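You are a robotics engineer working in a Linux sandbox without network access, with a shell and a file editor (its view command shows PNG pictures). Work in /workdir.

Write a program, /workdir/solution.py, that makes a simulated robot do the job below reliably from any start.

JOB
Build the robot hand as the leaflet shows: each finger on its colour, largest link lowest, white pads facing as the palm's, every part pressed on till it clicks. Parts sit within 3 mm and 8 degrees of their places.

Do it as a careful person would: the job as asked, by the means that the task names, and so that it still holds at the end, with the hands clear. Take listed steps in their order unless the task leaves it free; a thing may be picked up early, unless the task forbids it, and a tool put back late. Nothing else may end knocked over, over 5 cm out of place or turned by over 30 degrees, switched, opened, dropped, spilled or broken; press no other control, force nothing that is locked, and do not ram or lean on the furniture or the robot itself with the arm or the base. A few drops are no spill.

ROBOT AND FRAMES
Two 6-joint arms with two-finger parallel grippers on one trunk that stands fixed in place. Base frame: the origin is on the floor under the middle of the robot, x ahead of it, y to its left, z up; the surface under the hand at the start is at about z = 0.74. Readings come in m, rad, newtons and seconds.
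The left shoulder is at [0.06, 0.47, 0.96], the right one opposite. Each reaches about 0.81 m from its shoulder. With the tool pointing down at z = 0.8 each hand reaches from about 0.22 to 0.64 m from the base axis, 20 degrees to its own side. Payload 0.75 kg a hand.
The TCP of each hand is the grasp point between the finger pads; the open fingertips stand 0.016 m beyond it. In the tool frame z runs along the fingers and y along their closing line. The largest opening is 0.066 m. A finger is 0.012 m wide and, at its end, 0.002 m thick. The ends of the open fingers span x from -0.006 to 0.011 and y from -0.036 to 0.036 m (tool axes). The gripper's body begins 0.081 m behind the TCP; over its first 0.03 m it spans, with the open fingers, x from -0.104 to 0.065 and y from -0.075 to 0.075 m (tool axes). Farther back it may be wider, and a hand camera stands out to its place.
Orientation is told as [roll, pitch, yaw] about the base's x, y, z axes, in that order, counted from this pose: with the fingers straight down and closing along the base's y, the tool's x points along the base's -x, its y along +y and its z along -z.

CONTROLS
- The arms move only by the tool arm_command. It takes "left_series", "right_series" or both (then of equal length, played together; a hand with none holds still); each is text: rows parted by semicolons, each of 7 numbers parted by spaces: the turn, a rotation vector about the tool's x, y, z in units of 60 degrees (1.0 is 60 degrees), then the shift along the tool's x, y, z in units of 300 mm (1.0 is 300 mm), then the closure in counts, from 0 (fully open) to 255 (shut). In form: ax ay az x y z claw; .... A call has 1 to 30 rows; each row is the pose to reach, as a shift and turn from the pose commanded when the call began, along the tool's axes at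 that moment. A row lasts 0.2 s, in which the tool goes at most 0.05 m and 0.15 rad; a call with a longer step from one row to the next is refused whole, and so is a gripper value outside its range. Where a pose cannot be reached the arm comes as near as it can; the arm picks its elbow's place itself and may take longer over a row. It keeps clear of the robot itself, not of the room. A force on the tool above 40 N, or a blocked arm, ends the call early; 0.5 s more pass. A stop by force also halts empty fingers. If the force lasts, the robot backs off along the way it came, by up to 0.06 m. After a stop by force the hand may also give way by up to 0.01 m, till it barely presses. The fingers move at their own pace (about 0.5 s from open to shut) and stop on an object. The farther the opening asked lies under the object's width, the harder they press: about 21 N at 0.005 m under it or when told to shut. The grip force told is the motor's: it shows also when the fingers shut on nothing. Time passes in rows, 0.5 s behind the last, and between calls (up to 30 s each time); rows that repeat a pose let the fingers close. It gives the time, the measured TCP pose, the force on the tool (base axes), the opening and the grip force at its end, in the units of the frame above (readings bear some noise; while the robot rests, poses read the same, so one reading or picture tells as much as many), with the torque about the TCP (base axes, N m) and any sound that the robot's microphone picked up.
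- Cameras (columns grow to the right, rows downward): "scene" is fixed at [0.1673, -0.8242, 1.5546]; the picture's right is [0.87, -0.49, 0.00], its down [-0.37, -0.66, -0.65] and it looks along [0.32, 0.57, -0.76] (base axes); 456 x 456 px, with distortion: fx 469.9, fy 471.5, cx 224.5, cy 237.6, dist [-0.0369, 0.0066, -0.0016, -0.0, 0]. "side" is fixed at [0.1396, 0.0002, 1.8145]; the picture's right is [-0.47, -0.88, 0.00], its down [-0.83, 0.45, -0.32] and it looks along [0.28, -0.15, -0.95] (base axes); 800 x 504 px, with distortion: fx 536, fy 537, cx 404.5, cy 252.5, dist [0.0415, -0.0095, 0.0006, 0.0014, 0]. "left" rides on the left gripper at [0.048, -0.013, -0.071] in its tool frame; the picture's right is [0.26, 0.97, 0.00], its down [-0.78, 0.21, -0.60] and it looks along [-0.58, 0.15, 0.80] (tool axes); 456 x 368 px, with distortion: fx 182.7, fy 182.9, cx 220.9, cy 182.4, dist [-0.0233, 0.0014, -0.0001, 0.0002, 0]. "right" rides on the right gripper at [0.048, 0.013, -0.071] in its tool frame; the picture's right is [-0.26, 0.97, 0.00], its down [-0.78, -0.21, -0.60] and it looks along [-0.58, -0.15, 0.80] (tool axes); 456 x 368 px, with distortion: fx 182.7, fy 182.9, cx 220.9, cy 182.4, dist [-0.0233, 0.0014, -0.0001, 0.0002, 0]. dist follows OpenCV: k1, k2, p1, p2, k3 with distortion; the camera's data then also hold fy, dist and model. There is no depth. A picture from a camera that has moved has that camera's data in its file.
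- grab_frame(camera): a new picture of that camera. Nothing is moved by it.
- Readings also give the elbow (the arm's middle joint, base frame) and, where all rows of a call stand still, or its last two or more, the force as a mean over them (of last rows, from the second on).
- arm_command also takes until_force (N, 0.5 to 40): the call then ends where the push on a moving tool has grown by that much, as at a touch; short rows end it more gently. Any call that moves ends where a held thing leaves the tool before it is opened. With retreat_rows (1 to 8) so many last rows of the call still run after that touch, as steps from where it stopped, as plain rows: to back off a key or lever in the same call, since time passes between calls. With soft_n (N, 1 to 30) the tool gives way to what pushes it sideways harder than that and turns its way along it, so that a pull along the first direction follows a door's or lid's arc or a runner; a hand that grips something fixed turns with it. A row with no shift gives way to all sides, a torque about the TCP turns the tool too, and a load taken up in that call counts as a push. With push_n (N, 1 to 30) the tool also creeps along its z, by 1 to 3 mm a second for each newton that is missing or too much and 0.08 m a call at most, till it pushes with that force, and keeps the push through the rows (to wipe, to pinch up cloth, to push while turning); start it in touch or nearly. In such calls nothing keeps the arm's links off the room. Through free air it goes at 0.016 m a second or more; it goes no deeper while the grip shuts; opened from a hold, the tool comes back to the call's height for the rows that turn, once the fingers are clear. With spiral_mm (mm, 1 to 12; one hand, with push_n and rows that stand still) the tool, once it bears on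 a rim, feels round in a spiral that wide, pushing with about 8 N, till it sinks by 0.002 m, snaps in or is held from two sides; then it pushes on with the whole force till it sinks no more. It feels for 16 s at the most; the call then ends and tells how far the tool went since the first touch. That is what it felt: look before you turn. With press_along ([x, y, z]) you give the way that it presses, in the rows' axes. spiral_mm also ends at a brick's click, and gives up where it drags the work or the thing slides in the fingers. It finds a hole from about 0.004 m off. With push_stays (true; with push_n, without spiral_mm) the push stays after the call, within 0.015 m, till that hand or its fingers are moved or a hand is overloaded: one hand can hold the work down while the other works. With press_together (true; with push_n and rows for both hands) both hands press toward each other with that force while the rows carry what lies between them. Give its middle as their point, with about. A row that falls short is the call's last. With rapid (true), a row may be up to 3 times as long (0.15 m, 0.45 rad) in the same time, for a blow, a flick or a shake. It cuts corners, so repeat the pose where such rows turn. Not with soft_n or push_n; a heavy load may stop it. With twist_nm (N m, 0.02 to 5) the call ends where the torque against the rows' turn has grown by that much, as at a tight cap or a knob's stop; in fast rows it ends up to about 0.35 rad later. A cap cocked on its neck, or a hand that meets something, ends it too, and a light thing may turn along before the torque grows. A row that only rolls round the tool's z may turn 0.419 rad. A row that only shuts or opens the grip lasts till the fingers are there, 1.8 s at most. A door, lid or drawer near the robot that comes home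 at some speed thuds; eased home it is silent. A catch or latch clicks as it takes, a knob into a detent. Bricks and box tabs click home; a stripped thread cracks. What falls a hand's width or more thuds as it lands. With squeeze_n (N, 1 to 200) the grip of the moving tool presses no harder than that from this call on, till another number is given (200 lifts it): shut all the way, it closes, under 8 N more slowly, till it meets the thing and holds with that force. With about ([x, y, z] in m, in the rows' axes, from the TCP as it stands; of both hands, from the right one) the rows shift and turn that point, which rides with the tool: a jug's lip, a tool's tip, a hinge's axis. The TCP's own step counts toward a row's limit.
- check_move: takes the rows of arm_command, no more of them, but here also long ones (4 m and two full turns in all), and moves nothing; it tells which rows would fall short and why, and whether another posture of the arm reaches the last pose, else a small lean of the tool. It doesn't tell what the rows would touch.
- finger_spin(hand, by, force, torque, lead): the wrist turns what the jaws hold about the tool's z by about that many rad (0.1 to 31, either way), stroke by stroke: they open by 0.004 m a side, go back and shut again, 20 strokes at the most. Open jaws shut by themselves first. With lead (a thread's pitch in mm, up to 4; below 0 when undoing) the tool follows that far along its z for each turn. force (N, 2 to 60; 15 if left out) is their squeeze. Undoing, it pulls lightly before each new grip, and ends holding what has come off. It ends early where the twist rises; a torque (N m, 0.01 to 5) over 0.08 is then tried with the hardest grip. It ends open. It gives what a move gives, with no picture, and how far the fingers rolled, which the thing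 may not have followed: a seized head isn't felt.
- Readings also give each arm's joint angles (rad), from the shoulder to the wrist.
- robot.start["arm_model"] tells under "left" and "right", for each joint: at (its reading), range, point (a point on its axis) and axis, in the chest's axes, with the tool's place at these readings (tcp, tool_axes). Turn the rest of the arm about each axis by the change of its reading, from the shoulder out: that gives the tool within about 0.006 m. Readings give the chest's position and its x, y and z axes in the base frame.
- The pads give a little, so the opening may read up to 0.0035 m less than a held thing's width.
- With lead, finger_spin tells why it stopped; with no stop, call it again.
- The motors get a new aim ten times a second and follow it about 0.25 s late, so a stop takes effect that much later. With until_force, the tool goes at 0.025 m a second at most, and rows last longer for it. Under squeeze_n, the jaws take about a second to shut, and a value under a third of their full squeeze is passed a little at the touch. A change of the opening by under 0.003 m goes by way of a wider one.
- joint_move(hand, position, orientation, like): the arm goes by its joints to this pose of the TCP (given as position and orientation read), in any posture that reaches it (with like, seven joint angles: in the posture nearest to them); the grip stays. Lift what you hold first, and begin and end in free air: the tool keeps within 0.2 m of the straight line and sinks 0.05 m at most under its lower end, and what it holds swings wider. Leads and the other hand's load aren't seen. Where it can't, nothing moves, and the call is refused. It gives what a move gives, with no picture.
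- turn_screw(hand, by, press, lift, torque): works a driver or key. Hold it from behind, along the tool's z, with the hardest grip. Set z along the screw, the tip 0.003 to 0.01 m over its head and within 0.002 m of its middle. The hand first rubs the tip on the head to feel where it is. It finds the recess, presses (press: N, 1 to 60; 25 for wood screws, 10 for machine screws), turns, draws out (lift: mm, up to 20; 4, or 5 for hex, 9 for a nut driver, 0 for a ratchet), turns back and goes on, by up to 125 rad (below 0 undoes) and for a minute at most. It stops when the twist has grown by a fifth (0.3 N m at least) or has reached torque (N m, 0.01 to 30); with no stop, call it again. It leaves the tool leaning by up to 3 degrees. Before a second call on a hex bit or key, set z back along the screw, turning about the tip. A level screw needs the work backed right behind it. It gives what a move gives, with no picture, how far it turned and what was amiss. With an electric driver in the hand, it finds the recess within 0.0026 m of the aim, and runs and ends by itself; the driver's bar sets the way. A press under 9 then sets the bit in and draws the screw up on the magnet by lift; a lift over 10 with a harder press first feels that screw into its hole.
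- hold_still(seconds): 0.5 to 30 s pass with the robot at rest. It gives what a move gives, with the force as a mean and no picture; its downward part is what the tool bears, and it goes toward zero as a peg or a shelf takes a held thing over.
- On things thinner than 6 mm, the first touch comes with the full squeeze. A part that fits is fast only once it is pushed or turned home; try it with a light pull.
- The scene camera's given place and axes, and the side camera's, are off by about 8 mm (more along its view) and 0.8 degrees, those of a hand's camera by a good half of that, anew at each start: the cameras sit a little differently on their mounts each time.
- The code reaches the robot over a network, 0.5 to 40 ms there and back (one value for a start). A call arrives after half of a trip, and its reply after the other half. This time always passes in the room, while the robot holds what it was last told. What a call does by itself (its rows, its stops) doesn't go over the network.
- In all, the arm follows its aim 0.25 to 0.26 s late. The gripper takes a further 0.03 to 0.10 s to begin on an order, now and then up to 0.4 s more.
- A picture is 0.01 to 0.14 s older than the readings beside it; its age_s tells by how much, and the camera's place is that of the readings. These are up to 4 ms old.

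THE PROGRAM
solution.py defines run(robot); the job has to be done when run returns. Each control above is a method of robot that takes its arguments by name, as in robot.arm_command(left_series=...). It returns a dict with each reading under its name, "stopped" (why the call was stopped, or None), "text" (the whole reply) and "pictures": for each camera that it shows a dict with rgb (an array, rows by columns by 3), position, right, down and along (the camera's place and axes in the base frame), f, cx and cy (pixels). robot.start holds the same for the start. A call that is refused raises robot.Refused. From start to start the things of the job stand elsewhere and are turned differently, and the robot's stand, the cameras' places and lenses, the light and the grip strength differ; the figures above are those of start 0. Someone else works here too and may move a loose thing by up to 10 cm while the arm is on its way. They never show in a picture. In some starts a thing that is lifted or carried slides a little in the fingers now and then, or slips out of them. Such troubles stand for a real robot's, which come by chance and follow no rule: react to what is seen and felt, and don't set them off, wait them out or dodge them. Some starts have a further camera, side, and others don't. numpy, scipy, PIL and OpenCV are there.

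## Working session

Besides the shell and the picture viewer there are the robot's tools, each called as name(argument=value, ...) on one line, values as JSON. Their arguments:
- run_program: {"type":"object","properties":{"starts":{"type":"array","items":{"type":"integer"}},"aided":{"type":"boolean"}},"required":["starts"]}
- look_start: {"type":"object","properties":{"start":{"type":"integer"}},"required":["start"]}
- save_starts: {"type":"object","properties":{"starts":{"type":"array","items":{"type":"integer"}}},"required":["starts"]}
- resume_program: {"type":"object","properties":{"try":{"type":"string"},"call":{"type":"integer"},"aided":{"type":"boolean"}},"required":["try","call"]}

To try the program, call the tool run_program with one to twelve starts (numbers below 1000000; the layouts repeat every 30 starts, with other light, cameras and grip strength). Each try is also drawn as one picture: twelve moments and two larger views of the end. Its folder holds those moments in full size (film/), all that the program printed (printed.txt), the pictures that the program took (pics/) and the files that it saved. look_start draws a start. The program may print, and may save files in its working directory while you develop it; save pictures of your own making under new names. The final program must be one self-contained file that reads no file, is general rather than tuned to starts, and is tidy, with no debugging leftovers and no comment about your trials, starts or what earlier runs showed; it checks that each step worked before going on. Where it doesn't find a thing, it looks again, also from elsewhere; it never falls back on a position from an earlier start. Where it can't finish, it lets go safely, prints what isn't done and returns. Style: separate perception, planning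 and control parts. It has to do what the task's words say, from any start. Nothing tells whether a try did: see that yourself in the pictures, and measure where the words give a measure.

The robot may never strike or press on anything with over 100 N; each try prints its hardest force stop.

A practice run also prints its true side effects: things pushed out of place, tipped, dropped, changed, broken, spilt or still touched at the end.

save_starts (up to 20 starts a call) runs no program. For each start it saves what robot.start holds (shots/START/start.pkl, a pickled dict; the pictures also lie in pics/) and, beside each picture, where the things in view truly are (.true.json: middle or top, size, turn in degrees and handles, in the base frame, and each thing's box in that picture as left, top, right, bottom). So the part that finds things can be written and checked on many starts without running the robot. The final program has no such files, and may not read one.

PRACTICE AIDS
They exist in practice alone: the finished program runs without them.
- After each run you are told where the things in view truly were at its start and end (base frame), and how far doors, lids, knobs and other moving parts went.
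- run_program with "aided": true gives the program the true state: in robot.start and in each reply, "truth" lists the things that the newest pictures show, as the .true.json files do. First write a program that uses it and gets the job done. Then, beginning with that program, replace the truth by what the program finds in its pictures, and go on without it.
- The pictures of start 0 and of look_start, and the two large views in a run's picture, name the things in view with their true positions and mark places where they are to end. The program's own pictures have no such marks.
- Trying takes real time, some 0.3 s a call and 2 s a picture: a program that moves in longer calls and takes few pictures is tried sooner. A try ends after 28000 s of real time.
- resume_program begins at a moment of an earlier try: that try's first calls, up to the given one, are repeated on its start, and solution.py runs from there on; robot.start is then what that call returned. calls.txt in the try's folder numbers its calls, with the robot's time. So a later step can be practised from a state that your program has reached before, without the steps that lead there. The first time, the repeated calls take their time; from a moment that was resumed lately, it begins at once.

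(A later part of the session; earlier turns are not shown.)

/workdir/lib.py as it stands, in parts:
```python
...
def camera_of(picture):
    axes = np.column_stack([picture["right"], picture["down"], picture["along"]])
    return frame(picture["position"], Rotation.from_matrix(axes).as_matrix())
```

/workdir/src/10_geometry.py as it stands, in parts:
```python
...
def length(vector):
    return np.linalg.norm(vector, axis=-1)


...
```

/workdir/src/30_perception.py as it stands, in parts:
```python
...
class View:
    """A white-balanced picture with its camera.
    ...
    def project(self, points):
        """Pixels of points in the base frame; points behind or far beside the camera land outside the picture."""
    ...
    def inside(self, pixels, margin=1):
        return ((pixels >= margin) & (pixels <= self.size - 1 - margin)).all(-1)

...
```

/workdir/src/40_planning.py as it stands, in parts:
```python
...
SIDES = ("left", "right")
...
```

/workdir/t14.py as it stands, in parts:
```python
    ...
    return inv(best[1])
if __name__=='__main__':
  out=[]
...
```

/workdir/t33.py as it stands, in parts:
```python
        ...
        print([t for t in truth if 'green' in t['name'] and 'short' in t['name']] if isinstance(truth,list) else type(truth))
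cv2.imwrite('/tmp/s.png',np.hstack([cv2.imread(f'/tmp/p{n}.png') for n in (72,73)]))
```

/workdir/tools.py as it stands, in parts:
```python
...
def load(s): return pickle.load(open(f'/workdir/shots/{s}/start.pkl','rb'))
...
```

run_program(starts=[521,522,523,524,525,526,527,528,529,530,531,532])

```text
start 521: the program ran to its end; ended at 739 s after 423 calls; force stops 0; side effects: none; picture: runs/035_start521/film.png
truly, at the start (base frame, m): red knuckle middle [0.274, -0.216, 0.768], turned 133.0 degrees; red long link middle [0.354, -0.302, 0.763], turned -14.0 degrees; red short link middle [0.5, -0.246, 0.758], turned -125.0 degrees; fingertip middle [0.271, -0.061, 0.755], turned -54.0 degrees; green knuckle middle [0.532, -0.149, 0.768], turned -161.0 degrees; green long link middle [0.522, -0.487, 0.763], turned 12.0 degrees; green short link middle [0.547, 0.165, 0.758], turned 150.0 degrees; fingertip middle [0.412, -0.349, 0.755], turned 52.0 degrees; blue knuckle middle [0.266, -0.341, 0.768], turned 103.0 degrees; blue long link middle [0.45, -0.525, 0.763], turned 93.0 degrees; blue short link middle [0.445, 0.096, 0.758], turned 64.0 degrees; fingertip middle [0.367, 0.03, 0.755], turned -153.0 degrees; yellow knuckle middle [0.323, 0.169, 0.768], turned 149.0 degrees; yellow long link middle [0.363, -0.579, 0.763], turned -159.0 degrees; yellow short link middle [0.533, -0.084, 0.758], turned -55.0 degrees; fingertip middle [0.298, -0.01, 0.755], turned -58.0 degrees
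truly, at the end (base frame, m): red knuckle middle [0.428, -0.058, 0.864], turned -90.0 degrees; red long link middle [0.428, -0.058, 0.904], turned -90.0 degrees; red short link middle [0.424, -0.058, 0.935], turned -88.0 degrees; fingertip middle [0.425, -0.109, 0.957], turned -35.0 degrees; green knuckle middle [0.428, -0.11, 0.864], turned -90.0 degrees; green long link middle [0.428, -0.109, 0.905], turned -90.0 degrees; green short link middle [0.424, -0.109, 0.935], turned -90.0 degrees; fingertip middle [0.425, -0.218, 0.914], turned 101.0 degrees; blue knuckle middle [0.428, -0.162, 0.864], turned -91.0 degrees; blue long link middle [0.428, -0.162, 0.904], turned -90.0 degrees; blue short link middle [0.424, -0.162, 0.935], turned -89.0 degrees; fingertip middle [0.425, -0.058, 0.957], turned 177.0 degrees; yellow knuckle middle [0.427, -0.218, 0.82], turned -90.0 degrees; yellow long link middle [0.428, -0.218, 0.861], turned -90.0 degrees; yellow short link middle [0.424, -0.218, 0.892], turned -90.0 degrees; fingertip middle [0.425, -0.162, 0.957], turned -124.0 degrees
The hand is built.

start 522: the program ran to its end; ended at 871 s after 511 calls; force stops 0; side effects: none; picture: runs/035_start522/film.png
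truly, at the start (base frame, m): red knuckle middle [0.26, -0.267, 0.768], turned 41.0 degrees; red long link middle [0.243, -0.086, 0.763], turned -3.0 degrees; red short link middle [0.325, -0.165, 0.758], turned 83.0 degrees; fingertip middle [0.286, 0.075, 0.755], turned 107.0 degrees; green knuckle middle [0.454, -0.234, 0.768], turned 55.0 degrees; green long link middle [0.39, -0.251, 0.763], turned -100.0 degrees; green short link middle [0.566, -0.072, 0.758], turned -1.0 degrees; fingertip middle [0.226, -0.199, 0.755], turned -138.0 degrees; blue knuckle middle [0.49, -0.327, 0.768], turned 156.0 degrees; blue long link middle [0.395, -0.309, 0.763], turned 51.0 degrees; blue short link middle [0.461, 0.136, 0.758], turned 0.0 degrees; fingertip middle [0.384, 0.162, 0.755], turned -164.0 degrees; yellow knuckle middle [0.35, 0.399, 0.768], turned -27.0 degrees; yellow long link middle [0.406, -0.389, 0.763], turned -131.0 degrees; yellow short link middle [0.352, 0.063, 0.758], turned -82.0 degrees; fingertip middle [0.459, -0.173, 0.755], turned -165.0 degrees
truly, at the end (base frame, m): red knuckle middle [0.377, -0.008, 0.864], turned -90.0 degrees; red long link middle [0.377, -0.008, 0.905], turned -91.0 degrees; red short link middle [0.374, -0.007, 0.935], turned -91.0 degrees; fingertip middle [0.375, -0.059, 0.957], turned 5.0 degrees; green knuckle middle [0.378, -0.06, 0.864], turned -91.0 degrees; green long link middle [0.378, -0.06, 0.905], turned -90.0 degrees; green short link middle [0.374, -0.06, 0.935], turned -90.0 degrees; fingertip middle [0.375, -0.112, 0.957], turned 152.0 degrees; blue knuckle middle [0.377, -0.112, 0.863], turned -90.0 degrees; blue long link middle [0.377, -0.112, 0.904], turned -90.0 degrees; blue short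 link middle [0.374, -0.112, 0.935], turned -90.0 degrees; fingertip middle [0.375, -0.007, 0.957], turned 31.0 degrees; yellow knuckle middle [0.377, -0.168, 0.82], turned -90.0 degrees; yellow long link middle [0.377, -0.168, 0.861], turned -90.0 degrees; yellow short link middle [0.374, -0.168, 0.892], turned -90.0 degrees; fingertip middle [0.375, -0.168, 0.914], turned 144.0 degrees
The hand is built.

start 523: the program ran to its end; ended at 850 s after 482 calls; force stops 0; side effects: none; picture: runs/035_start523/film.png
truly, at the start (base frame, m): red knuckle middle [0.338, -0.25, 0.768], turned -171.0 degrees; red long link middle [0.302, -0.476, 0.763], turned -53.0 degrees; red short link middle [0.449, -0.505, 0.758], turned -72.0 degrees; fingertip middle [0.371, 0.042, 0.755], turned 102.0 degrees; green knuckle middle [0.618, 0.171, 0.768], turned -117.0 degrees; green long link middle [0.478, -0.409, 0.763], turned 154.0 degrees; green short link middle [0.341, 0.158, 0.758], turned 99.0 degrees; fingertip middle [0.519, -0.339, 0.755], turned -101.0 degrees; blue knuckle middle [0.47, -0.586, 0.768], turned 15.0 degrees; blue long link middle [0.484, 0.056, 0.763], turned -59.0 degrees; blue short link middle [0.588, -0.067, 0.758], turned -146.0 degrees; fingertip middle [0.511, 0.313, 0.755], turned 156.0 degrees; yellow knuckle middle [0.455, 0.193, 0.768], turned 77.0 degrees; yellow long link middle [0.38, -0.326, 0.763], turned 168.0 degrees; yellow short link middle [0.298, 0.09, 0.758], turned 28.0 degrees; fingertip middle [0.321, 0.216, 0.755], turned -120.0 degrees
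truly, at the end (base frame, m): red knuckle middle [0.477, -0.058, 0.864], turned -90.0 degrees; red long link middle [0.478, -0.058, 0.904], turned -90.0 degrees; red short link middle [0.474, -0.058, 0.935], turned -90.0 degrees; fingertip middle [0.475, -0.162, 0.957], turned 5.0 degrees; green knuckle middle [0.477, -0.11, 0.864], turned -90.0 degrees; green long link middle [0.477, -0.11, 0.904], turned -90.0 degrees; green short link middle [0.474, -0.11, 0.935], turned -91.0 degrees; fingertip middle [0.475, -0.218, 0.914], turned -170.0 degrees; blue knuckle middle [0.477, -0.162, 0.864], turned -90.0 degrees; blue long link middle [0.477, -0.162, 0.904], turned -90.0 degrees; blue short link middle [0.474, -0.162, 0.935], turned -91.0 degrees; fingertip middle [0.475, -0.11, 0.957], turned 12.0 degrees; yellow knuckle middle [0.477, -0.218, 0.82], turned -90.0 degrees; yellow long link middle [0.477, -0.218, 0.861], turned -90.0 degrees; yellow short link middle [0.474, -0.218, 0.892], turned -90.0 degrees; fingertip middle [0.475, -0.058, 0.957], turned 66.0 degrees
The hand is built.

start 524: the program ran to its end; ended at 891 s after 489 calls; force stops 0; side effects: none; picture: runs/035_start524/film.png
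truly, at the start (base frame, m): red knuckle middle [0.582, -0.153, 0.768], turned -125.0 degrees; red long link middle [0.413, -0.532, 0.763], turned -89.0 degrees; red short link middle [0.512, -0.133, 0.758], turned 113.0 degrees; fingertip middle [0.481, 0.04, 0.755], turned -106.0 degrees; green knuckle middle [0.396, 0.156, 0.768], turned -67.0 degrees; green long link middle [0.372, -0.242, 0.763], turned 127.0 degrees; green short link middle [0.574, 0.067, 0.758], turned 75.0 degrees; fingertip middle [0.43, -0.405, 0.755], turned 111.0 degrees; blue knuckle middle [0.304, -0.069, 0.768], turned 101.0 degrees; blue long link middle [0.366, -0.414, 0.763], turned -7.0 degrees; blue short link middle [0.537, -0.088, 0.758], turned -76.0 degrees; fingertip middle [0.349, 0.041, 0.755], turned -88.0 degrees; yellow knuckle middle [0.35, 0.268, 0.768], turned 79.0 degrees; yellow long link middle [0.381, -0.341, 0.763], turned 163.0 degrees; yellow short link middle [0.305, -0.224, 0.758], turned -91.0 degrees; fingertip middle [0.312, -0.011, 0.755], turned 29.0 degrees
truly, at the end (base frame, m): red knuckle middle [0.427, -0.058, 0.864], turned -91.0 degrees; red long link middle [0.428, -0.059, 0.905], turned -90.0 degrees; red short link middle [0.424, -0.059, 0.935], turned -90.0 degrees; fingertip middle [0.425, -0.059, 0.957], turned -136.0 degrees; green knuckle middle [0.427, -0.11, 0.863], turned -91.0 degrees; green long link middle [0.427, -0.11, 0.904], turned -90.0 degrees; green short link middle [0.424, -0.11, 0.935], turned -90.0 degrees; fingertip middle [0.425, -0.162, 0.957], turned 84.0 degrees; blue knuckle middle [0.427, -0.162, 0.863], turned -90.0 degrees; blue long link middle [0.427, -0.162, 0.904], turned -90.0 degrees; blue short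 link middle [0.424, -0.162, 0.935], turned -91.0 degrees; fingertip middle [0.425, -0.11, 0.957], turned -71.0 degrees; yellow knuckle middle [0.427, -0.218, 0.82], turned -91.0 degrees; yellow long link middle [0.427, -0.218, 0.861], turned -89.0 degrees; yellow short link middle [0.424, -0.218, 0.892], turned -90.0 degrees; fingertip middle [0.425, -0.218, 0.914], turned 18.0 degrees
The hand is built.

start 525: the program ran to its end; ended at 796 s after 468 calls; force stops 0; side effects: none; picture: runs/035_start525/film.png
truly, at the start (base frame, m): red knuckle middle [0.338, -0.117, 0.768], turned -3.0 degrees; red long link middle [0.405, -0.118, 0.763], turned 9.0 degrees; red short link middle [0.543, 0.053, 0.758], turned 43.0 degrees; fingertip middle [0.646, 0.252, 0.755], turned 74.0 degrees; green knuckle middle [0.34, 0.38, 0.768], turned 70.0 degrees; green long link middle [0.456, -0.117, 0.763], turned -77.0 degrees; green short link middle [0.345, 0.284, 0.758], turned 31.0 degrees; fingertip middle [0.348, -0.364, 0.755], turned -144.0 degrees; blue knuckle middle [0.436, -0.277, 0.768], turned 67.0 degrees; blue long link middle [0.505, -0.315, 0.763], turned -3.0 degrees; blue short link middle [0.307, 0.178, 0.758], turned 96.0 degrees; fingertip middle [0.461, 0.176, 0.755], turned -163.0 degrees; yellow knuckle middle [0.401, 0.185, 0.768], turned -107.0 degrees; yellow long link middle [0.352, -0.305, 0.763], turned 26.0 degrees; yellow short link middle [0.524, 0.156, 0.758], turned -104.0 degrees; fingertip middle [0.239, 0.081, 0.755], turned -110.0 degrees
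truly, at the end (base frame, m): red knuckle middle [0.428, 0.092, 0.863], turned -91.0 degrees; red long link middle [0.428, 0.092, 0.904], turned -91.0 degrees; red short link middle [0.424, 0.092, 0.935], turned -90.0 degrees; fingertip middle [0.425, -0.012, 0.957], turned 10.0 degrees; green knuckle middle [0.428, 0.04, 0.863], turned -90.0 degrees; green long link middle [0.428, 0.04, 0.904], turned -91.0 degrees; green short link middle [0.424, 0.04, 0.935], turned -90.0 degrees; fingertip middle [0.425, -0.068, 0.914], turned 104.0 degrees; blue knuckle middle [0.427, -0.012, 0.864], turned -90.0 degrees; blue long link middle [0.427, -0.012, 0.905], turned -90.0 degrees; blue short link middle [0.424, -0.012, 0.935], turned -90.0 degrees; fingertip middle [0.425, 0.092, 0.957], turned -6.0 degrees; yellow knuckle middle [0.427, -0.068, 0.821], turned -90.0 degrees; yellow long link middle [0.428, -0.068, 0.861], turned -90.0 degrees; yellow short link middle [0.424, -0.068, 0.892], turned -90.0 degrees; fingertip middle [0.425, 0.04, 0.957], turned -43.0 degrees
The hand is built.

start 526: the program ran to its end; ended at 901 s after 510 calls; force stops 0; side effects: none; picture: runs/035_start526/film.png
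truly, at the start (base frame, m): red knuckle middle [0.475, -0.14, 0.768], turned -171.0 degrees; red long link middle [0.426, -0.528, 0.763], turned -140.0 degrees; red short link middle [0.453, -0.465, 0.758], turned 88.0 degrees; fingertip middle [0.295, -0.002, 0.755], turned 58.0 degrees; green knuckle middle [0.389, 0.027, 0.768], turned 174.0 degrees; green long link middle [0.521, -0.382, 0.763], turned 15.0 degrees; green short link middle [0.521, 0.094, 0.758], turned -95.0 degrees; fingertip middle [0.441, -0.349, 0.755], turned -23.0 degrees; blue knuckle middle [0.538, -0.195, 0.768], turned -36.0 degrees; blue long link middle [0.332, -0.254, 0.763], turned 49.0 degrees; blue short link middle [0.401, 0.176, 0.758], turned 5.0 degrees; fingertip middle [0.245, -0.126, 0.755], turned 110.0 degrees; yellow knuckle middle [0.308, 0.102, 0.768], turned 82.0 degrees; yellow long link middle [0.321, -0.568, 0.763], turned 69.0 degrees; yellow short link middle [0.292, 0.219, 0.758], turned -115.0 degrees; fingertip middle [0.25, -0.255, 0.755], turned -56.0 degrees
truly, at the end (base frame, m): red knuckle middle [0.378, -0.058, 0.864], turned -90.0 degrees; red long link middle [0.378, -0.058, 0.905], turned -90.0 degrees; red short link middle [0.374, -0.058, 0.935], turned -90.0 degrees; fingertip middle [0.375, -0.162, 0.957], turned -56.0 degrees; green knuckle middle [0.377, -0.11, 0.864], turned -90.0 degrees; green long link middle [0.378, -0.11, 0.904], turned -91.0 degrees; green short link middle [0.374, -0.11, 0.935], turned -90.0 degrees; fingertip middle [0.375, -0.218, 0.914], turned 8.0 degrees; blue knuckle middle [0.377, -0.162, 0.863], turned -89.0 degrees; blue long link middle [0.377, -0.162, 0.904], turned -90.0 degrees; blue short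 link middle [0.374, -0.162, 0.935], turned -90.0 degrees; fingertip middle [0.375, -0.11, 0.957], turned -103.0 degrees; yellow knuckle middle [0.377, -0.218, 0.82], turned -90.0 degrees; yellow long link middle [0.377, -0.218, 0.861], turned -90.0 degrees; yellow short link middle [0.374, -0.218, 0.892], turned -90.0 degrees; fingertip middle [0.375, -0.058, 0.957], turned -82.0 degrees
The hand is built.

start 527: the program ran to its end; ended at 803 s after 464 calls; force stops 0; side effects: none; picture: runs/035_start527/film.png
truly, at the start (base frame, m): red knuckle middle [0.48, -0.286, 0.768], turned -156.0 degrees; red long link middle [0.346, -0.371, 0.763], turned -39.0 degrees; red short link middle [0.485, -0.439, 0.758], turned -90.0 degrees; fingertip middle [0.397, 0.243, 0.755], turned 2.0 degrees; green knuckle middle [0.381, 0.017, 0.768], turned 152.0 degrees; green long link middle [0.263, -0.23, 0.763], turned -61.0 degrees; green short link middle [0.346, 0.191, 0.758], turned 43.0 degrees; fingertip middle [0.318, -0.591, 0.755], turned 11.0 degrees; blue knuckle middle [0.368, -0.463, 0.768], turned -110.0 degrees; blue long link middle [0.405, -0.306, 0.763], turned -20.0 degrees; blue short link middle [0.452, 0.046, 0.758], turned 170.0 degrees; fingertip middle [0.571, -0.085, 0.755], turned -169.0 degrees; yellow knuckle middle [0.433, 0.107, 0.768], turned -71.0 degrees; yellow long link middle [0.344, -0.282, 0.763], turned -11.0 degrees; yellow short link middle [0.238, 0.036, 0.758], turned -110.0 degrees; fingertip middle [0.558, 0.006, 0.755], turned 15.0 degrees
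truly, at the end (base frame, m): red knuckle middle [0.377, -0.058, 0.864], turned -90.0 degrees; red long link middle [0.377, -0.059, 0.905], turned -90.0 degrees; red short link middle [0.374, -0.059, 0.935], turned -90.0 degrees; fingertip middle [0.375, -0.111, 0.957], turned -155.0 degrees; green knuckle middle [0.377, -0.11, 0.864], turned -90.0 degrees; green long link middle [0.377, -0.11, 0.905], turned -90.0 degrees; green short link middle [0.374, -0.111, 0.935], turned -90.0 degrees; fingertip middle [0.375, -0.218, 0.914], turned 82.0 degrees; blue knuckle middle [0.377, -0.162, 0.863], turned -90.0 degrees; blue long link middle [0.377, -0.162, 0.904], turned -90.0 degrees; blue short link middle [0.374, -0.162, 0.935], turned -90.0 degrees; fingertip middle [0.375, -0.162, 0.957], turned 145.0 degrees; yellow knuckle middle [0.377, -0.218, 0.821], turned -90.0 degrees; yellow long link middle [0.377, -0.218, 0.861], turned -90.0 degrees; yellow short link middle [0.374, -0.218, 0.892], turned -90.0 degrees; fingertip middle [0.375, -0.059, 0.957], turned -30.0 degrees
The hand is built.

start 528: the program ran to its end; ended at 768 s after 440 calls; force stops 0; side effects: none; picture: runs/035_start528/film.png
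truly, at the start (base frame, m): red knuckle middle [0.543, 0.07, 0.768], turned 123.0 degrees; red long link middle [0.278, 0.128, 0.763], turned 84.0 degrees; red short link middle [0.427, -0.197, 0.758], turned 159.0 degrees; fingertip middle [0.276, 0.225, 0.755], turned -146.0 degrees; green knuckle middle [0.367, 0.447, 0.768], turned 116.0 degrees; green long link middle [0.335, -0.098, 0.763], turned 80.0 degrees; green short link middle [0.537, 0.344, 0.758], turned 164.0 degrees; fingertip middle [0.496, -0.034, 0.755], turned 107.0 degrees; blue knuckle middle [0.507, 0.267, 0.768], turned 25.0 degrees; blue long link middle [0.385, -0.25, 0.763], turned 146.0 degrees; blue short link middle [0.546, 0.147, 0.758], turned 110.0 degrees; fingertip middle [0.428, 0.265, 0.755], turned -1.0 degrees; yellow knuckle middle [0.311, 0.293, 0.768], turned 173.0 degrees; yellow long link middle [0.312, 0.007, 0.763], turned -112.0 degrees; yellow short link middle [0.67, 0.285, 0.758], turned 72.0 degrees; fingertip middle [0.238, 0.352, 0.755], turned 62.0 degrees
truly, at the end (base frame, m): red knuckle middle [0.428, 0.192, 0.864], turned -90.0 degrees; red long link middle [0.428, 0.192, 0.905], turned -90.0 degrees; red short link middle [0.425, 0.192, 0.935], turned -90.0 degrees; fingertip middle [0.426, 0.087, 0.958], turned 89.0 degrees; green knuckle middle [0.428, 0.14, 0.863], turned -90.0 degrees; green long link middle [0.428, 0.14, 0.904], turned -90.0 degrees; green short link middle [0.424, 0.14, 0.935], turned -90.0 degrees; fingertip middle [0.426, 0.192, 0.957], turned 65.0 degrees; blue knuckle middle [0.428, 0.088, 0.864], turned -90.0 degrees; blue long link middle [0.428, 0.087, 0.905], turned -90.0 degrees; blue short link middle [0.425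, 0.087, 0.935], turned -90.0 degrees; fingertip middle [0.425, 0.14, 0.957], turned -147.0 degrees; yellow knuckle middle [0.428, 0.032, 0.821], turned -90.0 degrees; yellow long link middle [0.428, 0.031, 0.862], turned -90.0 degrees; yellow short link middle [0.425, 0.031, 0.892], turned -89.0 degrees; fingertip middle [0.425, 0.031, 0.914], turned 171.0 degrees
The hand is built.

start 529: the program ran to its end; ended at 859 s after 488 calls; force stops 0; side effects: none; picture: runs/035_start529/film.png
truly, at the start (base frame, m): red knuckle middle [0.472, -0.342, 0.768], turned -108.0 degrees; red long link middle [0.46, -0.202, 0.763], turned -123.0 degrees; red short link middle [0.457, -0.469, 0.758], turned -37.0 degrees; fingertip middle [0.301, 0.23, 0.755], turned 108.0 degrees; green knuckle middle [0.321, 0.028, 0.768], turned 43.0 degrees; green long link middle [0.277, -0.586, 0.763], turned -71.0 degrees; green short link middle [0.251, -0.154, 0.758], turned 170.0 degrees; fingertip middle [0.39, -0.262, 0.755], turned 49.0 degrees; blue knuckle middle [0.295, -0.229, 0.768], turned -4.0 degrees; blue long link middle [0.477, -0.076, 0.763], turned -13.0 degrees; blue short link middle [0.453, 0.211, 0.758], turned 100.0 degrees; fingertip middle [0.54, 0.054, 0.755], turned -151.0 degrees; yellow knuckle middle [0.336, 0.095, 0.768], turned 84.0 degrees; yellow long link middle [0.531, -0.156, 0.763], turned -93.0 degrees; yellow short link middle [0.28, -0.102, 0.758], turned -76.0 degrees; fingertip middle [0.484, 0.086, 0.755], turned -163.0 degrees
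truly, at the end (base frame, m): red knuckle middle [0.377, -0.058, 0.864], turned -90.0 degrees; red long link middle [0.378, -0.058, 0.904], turned -91.0 degrees; red short link middle [0.374, -0.058, 0.935], turned -90.0 degrees; fingertip middle [0.375, -0.162, 0.957], turned -18.0 degrees; green knuckle middle [0.377, -0.11, 0.863], turned -90.0 degrees; green long link middle [0.377, -0.11, 0.904], turned -90.0 degrees; green short link middle [0.374, -0.11, 0.935], turned -90.0 degrees; fingertip middle [0.375, -0.218, 0.914], turned 94.0 degrees; blue knuckle middle [0.377, -0.162, 0.863], turned -91.0 degrees; blue long link middle [0.377, -0.162, 0.904], turned -90.0 degrees; blue short link middle [0.374, -0.162, 0.935], turned -90.0 degrees; fingertip middle [0.375, -0.058, 0.957], turned 93.0 degrees; yellow knuckle middle [0.377, -0.218, 0.82], turned -90.0 degrees; yellow long link middle [0.377, -0.218, 0.861], turned -90.0 degrees; yellow short link middle [0.374, -0.218, 0.892], turned -91.0 degrees; fingertip middle [0.375, -0.11, 0.957], turned 122.0 degrees
The hand is built.

start 530: the program ran to its end; ended at 1071 s after 596 calls; force stops 0; side effects: none; picture: runs/035_start530/film.png
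truly, at the start (base frame, m): red knuckle middle [0.589, -0.242, 0.768], turned 37.0 degrees; red long link middle [0.365, -0.215, 0.763], turned -169.0 degrees; red short link middle [0.549, -0.058, 0.758], turned 68.0 degrees; fingertip middle [0.263, 0.29, 0.755], turned 63.0 degrees; green knuckle middle [0.478, -0.046, 0.768], turned 35.0 degrees; green long link middle [0.29, 0.1, 0.763], turned 165.0 degrees; green short link middle [0.4, 0.26, 0.758], turned 88.0 degrees; fingertip middle [0.488, -0.251, 0.755], turned 152.0 degrees; blue knuckle middle [0.433, -0.164, 0.768], turned -134.0 degrees; blue long link middle [0.405, -0.288, 0.763], turned 132.0 degrees; blue short link middle [0.336, 0.486, 0.758], turned 156.0 degrees; fingertip middle [0.277, 0.206, 0.755], turned 130.0 degrees; yellow knuckle middle [0.38, 0.367, 0.768], turned 101.0 degrees; yellow long link middle [0.256, -0.214, 0.763], turned 172.0 degrees; yellow short link middle [0.445, 0.432, 0.758], turned 85.0 degrees; fingertip middle [0.539, 0.232, 0.755], turned -46.0 degrees
truly, at the end (base frame, m): red knuckle middle [0.427, 0.192, 0.863], turned -90.0 degrees; red long link middle [0.427, 0.192, 0.904], turned -90.0 degrees; red short link middle [0.424, 0.192, 0.935], turned -90.0 degrees; fingertip middle [0.425, 0.032, 0.914], turned -169.0 degrees; green knuckle middle [0.428, 0.14, 0.863], turned -90.0 degrees; green long link middle [0.428, 0.14, 0.904], turned -90.0 degrees; green short link middle [0.424, 0.14, 0.935], turned -90.0 degrees; fingertip middle [0.425, 0.192, 0.957], turned 37.0 degrees; blue knuckle middle [0.427, 0.088, 0.864], turned -90.0 degrees; blue long link middle [0.427, 0.088, 0.905], turned -90.0 degrees; blue short link middle [0.424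, 0.088, 0.935], turned -90.0 degrees; fingertip middle [0.425, 0.088, 0.957], turned 89.0 degrees; yellow knuckle middle [0.428, 0.032, 0.821], turned -90.0 degrees; yellow long link middle [0.428, 0.032, 0.862], turned -90.0 degrees; yellow short link middle [0.424, 0.032, 0.892], turned -90.0 degrees; fingertip middle [0.425, 0.14, 0.957], turned -10.0 degrees
The hand is built.

start 531: the program ran to its end; ended at 977 s after 559 calls; force stops 0; side effects: none; picture: runs/035_start531/film.png
truly, at the start (base frame, m): red knuckle middle [0.447, -0.31, 0.768], turned 143.0 degrees; red long link middle [0.314, -0.101, 0.763], turned -129.0 degrees; red short link middle [0.505, -0.236, 0.758], turned 91.0 degrees; fingertip middle [0.551, 0.059, 0.755], turned -144.0 degrees; green knuckle middle [0.613, 0.062, 0.768], turned -158.0 degrees; green long link middle [0.565, -0.21, 0.763], turned 11.0 degrees; green short link middle [0.366, -0.053, 0.758], turned -76.0 degrees; fingertip middle [0.49, -0.407, 0.755], turned -169.0 degrees; blue knuckle middle [0.459, -0.468, 0.768], turned 11.0 degrees; blue long link middle [0.441, -0.2, 0.763], turned -70.0 degrees; blue short link middle [0.38, 0.046, 0.758], turned 123.0 degrees; fingertip middle [0.494, 0.107, 0.755], turned 44.0 degrees; yellow knuckle middle [0.502, 0.22, 0.768], turned 158.0 degrees; yellow long link middle [0.544, -0.34, 0.763], turned 32.0 degrees; yellow short link middle [0.632, -0.185, 0.758], turned 87.0 degrees; fingertip middle [0.441, 0.139, 0.755], turned 122.0 degrees
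truly, at the end (base frame, m): red knuckle middle [0.478, -0.008, 0.863], turned -90.0 degrees; red long link middle [0.478, -0.008, 0.904], turned -90.0 degrees; red short link middle [0.474, -0.008, 0.935], turned -90.0 degrees; fingertip middle [0.475, -0.008, 0.957], turned -19.0 degrees; green knuckle middle [0.477, -0.06, 0.863], turned -90.0 degrees; green long link middle [0.477, -0.06, 0.904], turned -90.0 degrees; green short link middle [0.474, -0.06, 0.935], turned -90.0 degrees; fingertip middle [0.475, -0.168, 0.914], turned -82.0 degrees; blue knuckle middle [0.477, -0.112, 0.864], turned -90.0 degrees; blue long link middle [0.477, -0.112, 0.904], turned -90.0 degrees; blue short link middle [0.474, -0.112, 0.935], turned -90.0 degrees; fingertip middle [0.475, -0.06, 0.957], turned -178.0 degrees; yellow knuckle middle [0.477, -0.168, 0.82], turned -90.0 degrees; yellow long link middle [0.477, -0.168, 0.861], turned -91.0 degrees; yellow short link middle [0.474, -0.168, 0.892], turned -91.0 degrees; fingertip middle [0.475, -0.112, 0.957], turned 76.0 degrees
The hand is built.

start 532: the program ran to its end; ended at 571 s after 306 calls; force stops 0; side effects: none; picture: runs/035_start532/film.png
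truly, at the start (base frame, m): red knuckle middle [0.569, -0.172, 0.768], turned 153.0 degrees; red long link middle [0.286, -0.264, 0.763], turned -131.0 degrees; red short link middle [0.443, -0.255, 0.758], turned 115.0 degrees; fingertip middle [0.291, 0.323, 0.755], turned -165.0 degrees; green knuckle middle [0.318, 0.089, 0.768], turned -146.0 degrees; green long link middle [0.338, -0.537, 0.763], turned -76.0 degrees; green short link middle [0.39, 0.12, 0.758], turned 1.0 degrees; fingertip middle [0.247, -0.333, 0.755], turned 61.0 degrees; blue knuckle middle [0.482, -0.329, 0.768], turned 2.0 degrees; blue long link middle [0.569, -0.474, 0.763], turned -129.0 degrees; blue short link middle [0.457, 0.287, 0.758], turned -129.0 degrees; fingertip middle [0.31, -0.148, 0.755], turned 113.0 degrees; yellow knuckle middle [0.332, 0.228, 0.768], turned -138.0 degrees; yellow long link middle [0.323, -0.094, 0.763], turned -139.0 degrees; yellow short link middle [0.396, 0.304, 0.758], turned -175.0 degrees; fingertip middle [0.347, 0.03, 0.755], turned -46.0 degrees
truly, at the end (base frame, m): red knuckle middle [0.569, -0.172, 0.768], turned 153.0 degrees; red long link middle [0.286, -0.264, 0.763], turned -131.0 degrees; red short link middle [0.443, -0.255, 0.758], turned 115.0 degrees; fingertip middle [0.291, 0.323, 0.755], turned -165.0 degrees; green knuckle middle [0.318, 0.089, 0.768], turned -146.0 degrees; green long link middle [0.338, -0.537, 0.763], turned -76.0 degrees; green short link middle [0.39, 0.12, 0.758], turned 1.0 degrees; fingertip middle [0.247, -0.333, 0.755], turned 61.0 degrees; blue knuckle middle [0.482, -0.329, 0.768], turned 2.0 degrees; blue long link middle [0.569, -0.474, 0.763], turned -129.0 degrees; blue short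 link middle [0.457, 0.287, 0.758], turned -129.0 degrees; fingertip middle [0.31, -0.148, 0.755], turned 113.0 degrees; yellow knuckle middle [0.317, -0.066, 0.763], turned -152.0 degrees; yellow long link middle [0.332, -0.109, 0.763], turned -148.0 degrees; yellow short link middle [0.396, 0.304, 0.758], turned -175.0 degrees; fingertip middle [0.347, 0.03, 0.755], turned -46.0 degrees
Not done: no yellow knuckle is to be found within reach. Parts that are not on the hand: yellow knuckle, blue knuckle, green knuckle, red knuckle, yellow long link, blue long link, green long link, red long link, yellow short link, blue short link, green short link, red short link, yellow fingertip, blue fingertip, green fingertip, red fingertip.
```

View /workdir/runs/035_start532/film.png

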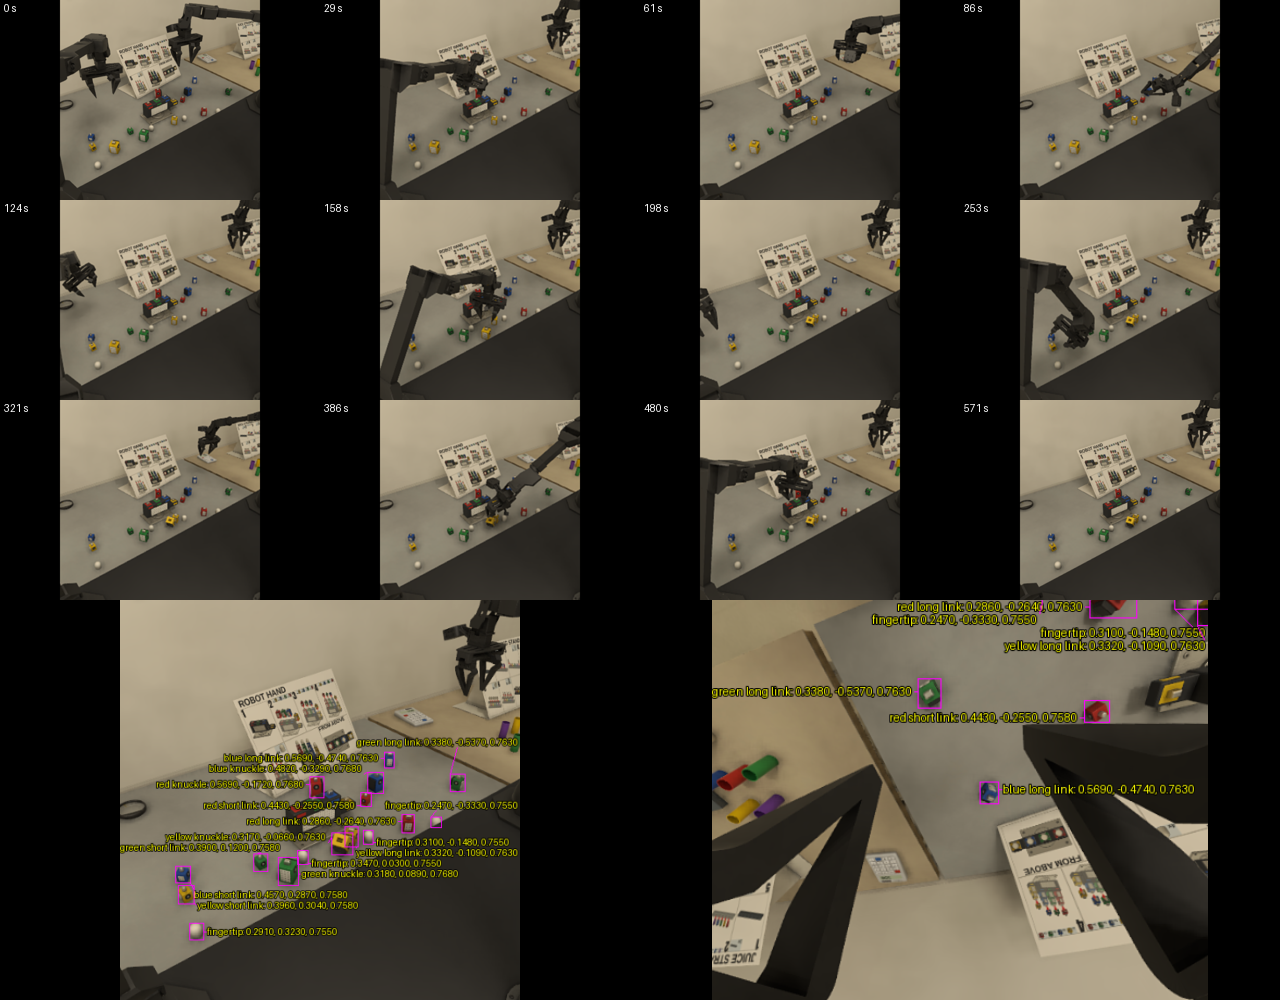

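```bash
cd /workdir; ls runs/035_start532 runs/035_start532/pics | head -20; ls runs/035_start532/pics | wc -l; cat runs/035_start532/pics/$(ls runs/035_start532/pics | grep json | tail -1) | head -c 900; echo; awk '{printf "%s%s ", ($4=="grab_frame"?"G":($4=="joint_move"?"J":"m")), ($4=="grab_frame"?"":int($2))}' runs/035_start532/calls.txt; echo; sed -n '1,75p' src/20_models.py; grep -n "^RESTS" -A22 src/20_models.py
```

```text
runs/035_start532:
calls.txt
film
film.png
pics
printed.txt
solution.py

runs/035_start532/pics:
000_left.json
000_left.png
000_right.json
000_right.png
000_scene.json
000_scene.png
000_side.json
000_side.png
006_left.json
006_left.png
008_left.json
242
{"position": [0.2813, 0.2879, 0.8447], "right": [0.2467, 0.7039, 0.666], "down": [0.2324, -0.7102, 0.6645], "along": [0.9408, -0.0092, -0.3389], "f": 182.7, "cx": 220.9, "cy": 182.4, "fy": 182.9, "dist": [-0.0233, 0.0014, -0.0001, 0.0002, 0], "model": "radial", "age_s": 0.045}
J0 J1 m4 m5 G m9 G m11 G m16 G m20 m25 G m29 G m34 G m38 m42 G m47 G m52 m56 m60 m65 G m68 G m72 m76 G m80 G m85 G m89 G m94 m98 G m103 G m117 G m118 G m121 m124 G m127 m128 G m131 G m133 m135 G m137 G m140 G m142 m143 m145 m146 m148 m150 G m152 m153 m154 m155 m157 m161 m165 G m166 m167 m169 m170 m173 m174 m175 J176 m178 G m181 G m186 G m189 G m192 G m195 m198 G m200 G m204 m205 G m209 G m211 G m214 m216 G m219 m221 G m224 m226 G m228 m230 G m232 m234 G m237 m239 G m241 G m244 m246 G m253 G m258 G m264 G m265 G m269 m271 G m273 G m275 G m278 G m281 G m286 G m290 G m291 G m294 m296 G m299 m301 G m303 m305 G m307 G m309 m311 G m314 m316 G m319 m321 G m323 m325 G m331 G m336 G m342 m347 G m354 G m356 G m358 G m363 G m366 m370 G m376 m379 G m385 G m390 G m395 G m396 G m398 G m401 G m403 G m406 G m409 G m412 G m416 G m419 m421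 G m424 m427 G m430 m432 G m435 m437 G m439 m441 G m443 G m445 m447 G m449 G m451 m455 G m460 m463 G m468 m470 G m475 G m479 G m481 G m484 G m487 m489 G m491 G m494 G m498 G m503 G m505 G m508 m511 G m515 G m518 m520 G m523 m525 G m527 m529 G m532 m534 G m537 m539 G m541 m545 G m549 m552 G m559 m561 G m566 G m571 
# ======================================================================================================================
# Models: what the parts, the palm, the leaflet and the gripper look like
# ======================================================================================================================

NOTHING, RED, GREEN, BLUE, YELLOW, DARK, WHITE, METAL, UNKNOWN = range(9)
COLOURS = {RED: "red", GREEN: "green", BLUE: "blue", YELLOW: "yellow"}
TABLE = 0.74
PEG = 0.011


@dataclass(frozen=True)
class Kind:
    """A kind of part. Its frame lies in the middle of its foot: z up, the pad on -y, the motor on +y."""
    name: str
    width: float
    depth: float
    height: float
    grips: tuple = (0.58, 0.76)     # at what shares of its height it is held, the better first


KNUCKLE = Kind("knuckle", 35, 30, 46)
LONG_LINK = Kind("long link", 28, 25, 36)
SHORT_LINK = Kind("short link", 24, 22, 25)
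FINGERTIP = Kind("fingertip", 24, 24, 30, (0.4, 0.52))
LINKS = (KNUCKLE, LONG_LINK, SHORT_LINK)
LAYERS = LINKS + (FINGERTIP,)

# The palm's frame lies on the table under the green socket, with x along the row and the pad on -y.
SOCKETS = {RED: (-52, 95), GREEN: (0, 95), BLUE: (52, 95), YELLOW: (107.7, 52.5)}

# The ways in which a part can rest on the table: upright first, then on its sides.
RESTS = (np.eye(3), turned(Y * np.pi / 2), turned(-Y * np.pi / 2), turned(X * np.pi / 2), turned(-X * np.pi / 2))

# The table top's corners in the palm's frame.
TABLE_FROM, TABLE_TO = np.array([-0.58, -0.22]), np.array([0.62, 0.5])

LEAFLET_WIDTH, LEAFLET_LENGTH, LEAFLET_LEAN = 0.423, 0.305, 28 * DEGREE


def about(width):
    return -width / 2, width / 2


def peg_corners(foot, is_round=False):
    """A chamfered peg that stands at this height."""
    cuts = (0, foot - 1), (0, foot + PEG * 1000 - 1.8), (2.1, foot + PEG * 1000)
    if is_round:
        return lathe([(5 - inset, z) for inset, z in cuts], 12)
    return np.vstack([box(about(14 - 2 * inset), about(10 - 2 * inset), [z]) for inset, z in cuts])


@functools.cache
def part_shape(kind, colour):
    if kind is FINGERTIP:
        radius = kind.width / 2
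        dome = [(radius * np.cos(a), kind.height - radius + radius * np.sin(a))
                for a in np.radians([0, 22, 45, 66, 84])]
        return Shape([(lathe([(radius, 0)] + dome, 16), WHITE)])
    back, top, hinge = kind.depth / 2, kind.height, 0.32 * kind.depth
    solids = [(box(about(kind.width), about(kind.depth), (0, top)), colour),
              (box(about(kind.width - 11.2), (-back - 2, -back + 1), (6, top - 6)), WHITE),
              (peg_corners(top, kind is SHORT_LINK), METAL)]
    for radius, width, sides, stuff in ((hinge, 0.4, 12, DARK), (hinge * 0.44, 0.6, 6, METAL)):
        disc = lathe([(radius, x) for x in about(kind.width + width)], sides)[:, [2, 0, 1]]
        solids.append((disc + Z * (top - hinge - 3.4) / 1000, stuff))
    if kind is not SHORT_LINK:
        solids.append((box(about(kind.width - 6.5), (back - 1, back + 7), (11, top - 3)), DARK))
    return Shape(solids)


@functools.cache
def palm_shape():
    solids = [(box(about(144.2), about(39.7), (28.5, 95)), DARK),
              (box((71, 126.4), about(36.1), (32.2, 52.5)), DARK),
              (box(about(100.3), (-22.3, -19), (35.4, 73.4)), WHITE),
32:RESTS = (np.eye(3), turned(Y * np.pi / 2), turned(-Y * np.pi / 2), turned(X * np.pi / 2), turned(-X * np.pi / 2))
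33-
34-# The table top's corners in the palm's frame.
35-TABLE_FROM, TABLE_TO = np.array([-0.58, -0.22]), np.array([0.62, 0.5])
36-
37-LEAFLET_WIDTH, LEAFLET_LENGTH, LEAFLET_LEAN = 0.423, 0.305, 28 * DEGREE
38-
39-
40-def about(width):
41-    return -width / 2, width / 2
42-
43-
44-def peg_corners(foot, is_round=False):
45-    """A chamfered peg that stands at this height."""
46-    cuts = (0, foot - 1), (0, foot + PEG * 1000 - 1.8), (2.1, foot + PEG * 1000)
47-    if is_round:
48-        return lathe([(5 - inset, z) for inset, z in cuts], 12)
49-    return np.vstack([box(about(14 - 2 * inset), about(10 - 2 * inset), [z]) for inset, z in cuts])
50-
51-
52-@functools.cache
53-def part_shape(kind, colour):
54-    if kind is FINGERTIP:
```

```bash
cd /workdir; cat > t100.py <<'EOF'
from lib import *
import json,sys
def pics(run,after=0):
    for f in sorted(glob.glob(f'runs/{run}/pics/*.json')):
        n,side=os.path.basename(f)[:-5].split('_')
        if side in SIDES and int(n)>after:
            p=json.load(open(f)); p['rgb']=cv2.imread(f[:-5]+'.png')[...,::-1].copy()
            yield int(n),side,p,View(p,camera_of(p))
if __name__=='__main__':
    T=np.array([0.317,-0.066,0.763]); tiles=[]
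    for n,side,p,v in pics('035_start532',85):
        px=v.project(T); d=length(T-v.eye)
        if v.inside(px,30) and d<0.27:
            r=int(0.06/d*183); M=np.array([[125/r,0,125-px[0]*125/r],[0,125/r,125-px[1]*125/r]])
            t=cv2.warpAffine(p['rgb'][...,::-1],M,(250,250),flags=cv2.INTER_CUBIC); cv2.putText(t,'%d %s %.0f'%(n,side[0],1000*d),(3,14),0,0.5,(255,255,255),1); tiles.append(t)
    print(len(tiles)); tiles=(tiles+[np.zeros((250,250,3),np.uint8)]*15)[:15]
    cv2.imwrite('/tmp/s.png',np.vstack([np.hstack(tiles[i:i+5]) for i in (0,5,10)]))
EOF
python t100.py; grep -n "^def resting" -A8 src/*.py
```

```text
18
src/20_models.py:142:def resting(kind, rotation, place):
src/20_models.py-143-    """The pose of a part that rests on the table, turned like this, with its centre over this place."""
src/20_models.py-144-    shape = part_shape(kind, RED)
src/20_models.py-145-    origin = np.asarray(place)[:2] - (rotation @ shape.centre)[:2]
src/20_models.py-146-    return frame((*origin, TABLE - (shape.corners @ rotation[2]).min()), rotation)
src/20_models.py-147-
src/20_models.py-148-
src/20_models.py-149-def seat_of(palm, colour, kind):
src/20_models.py-150-    """Where a part belongs."""
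```

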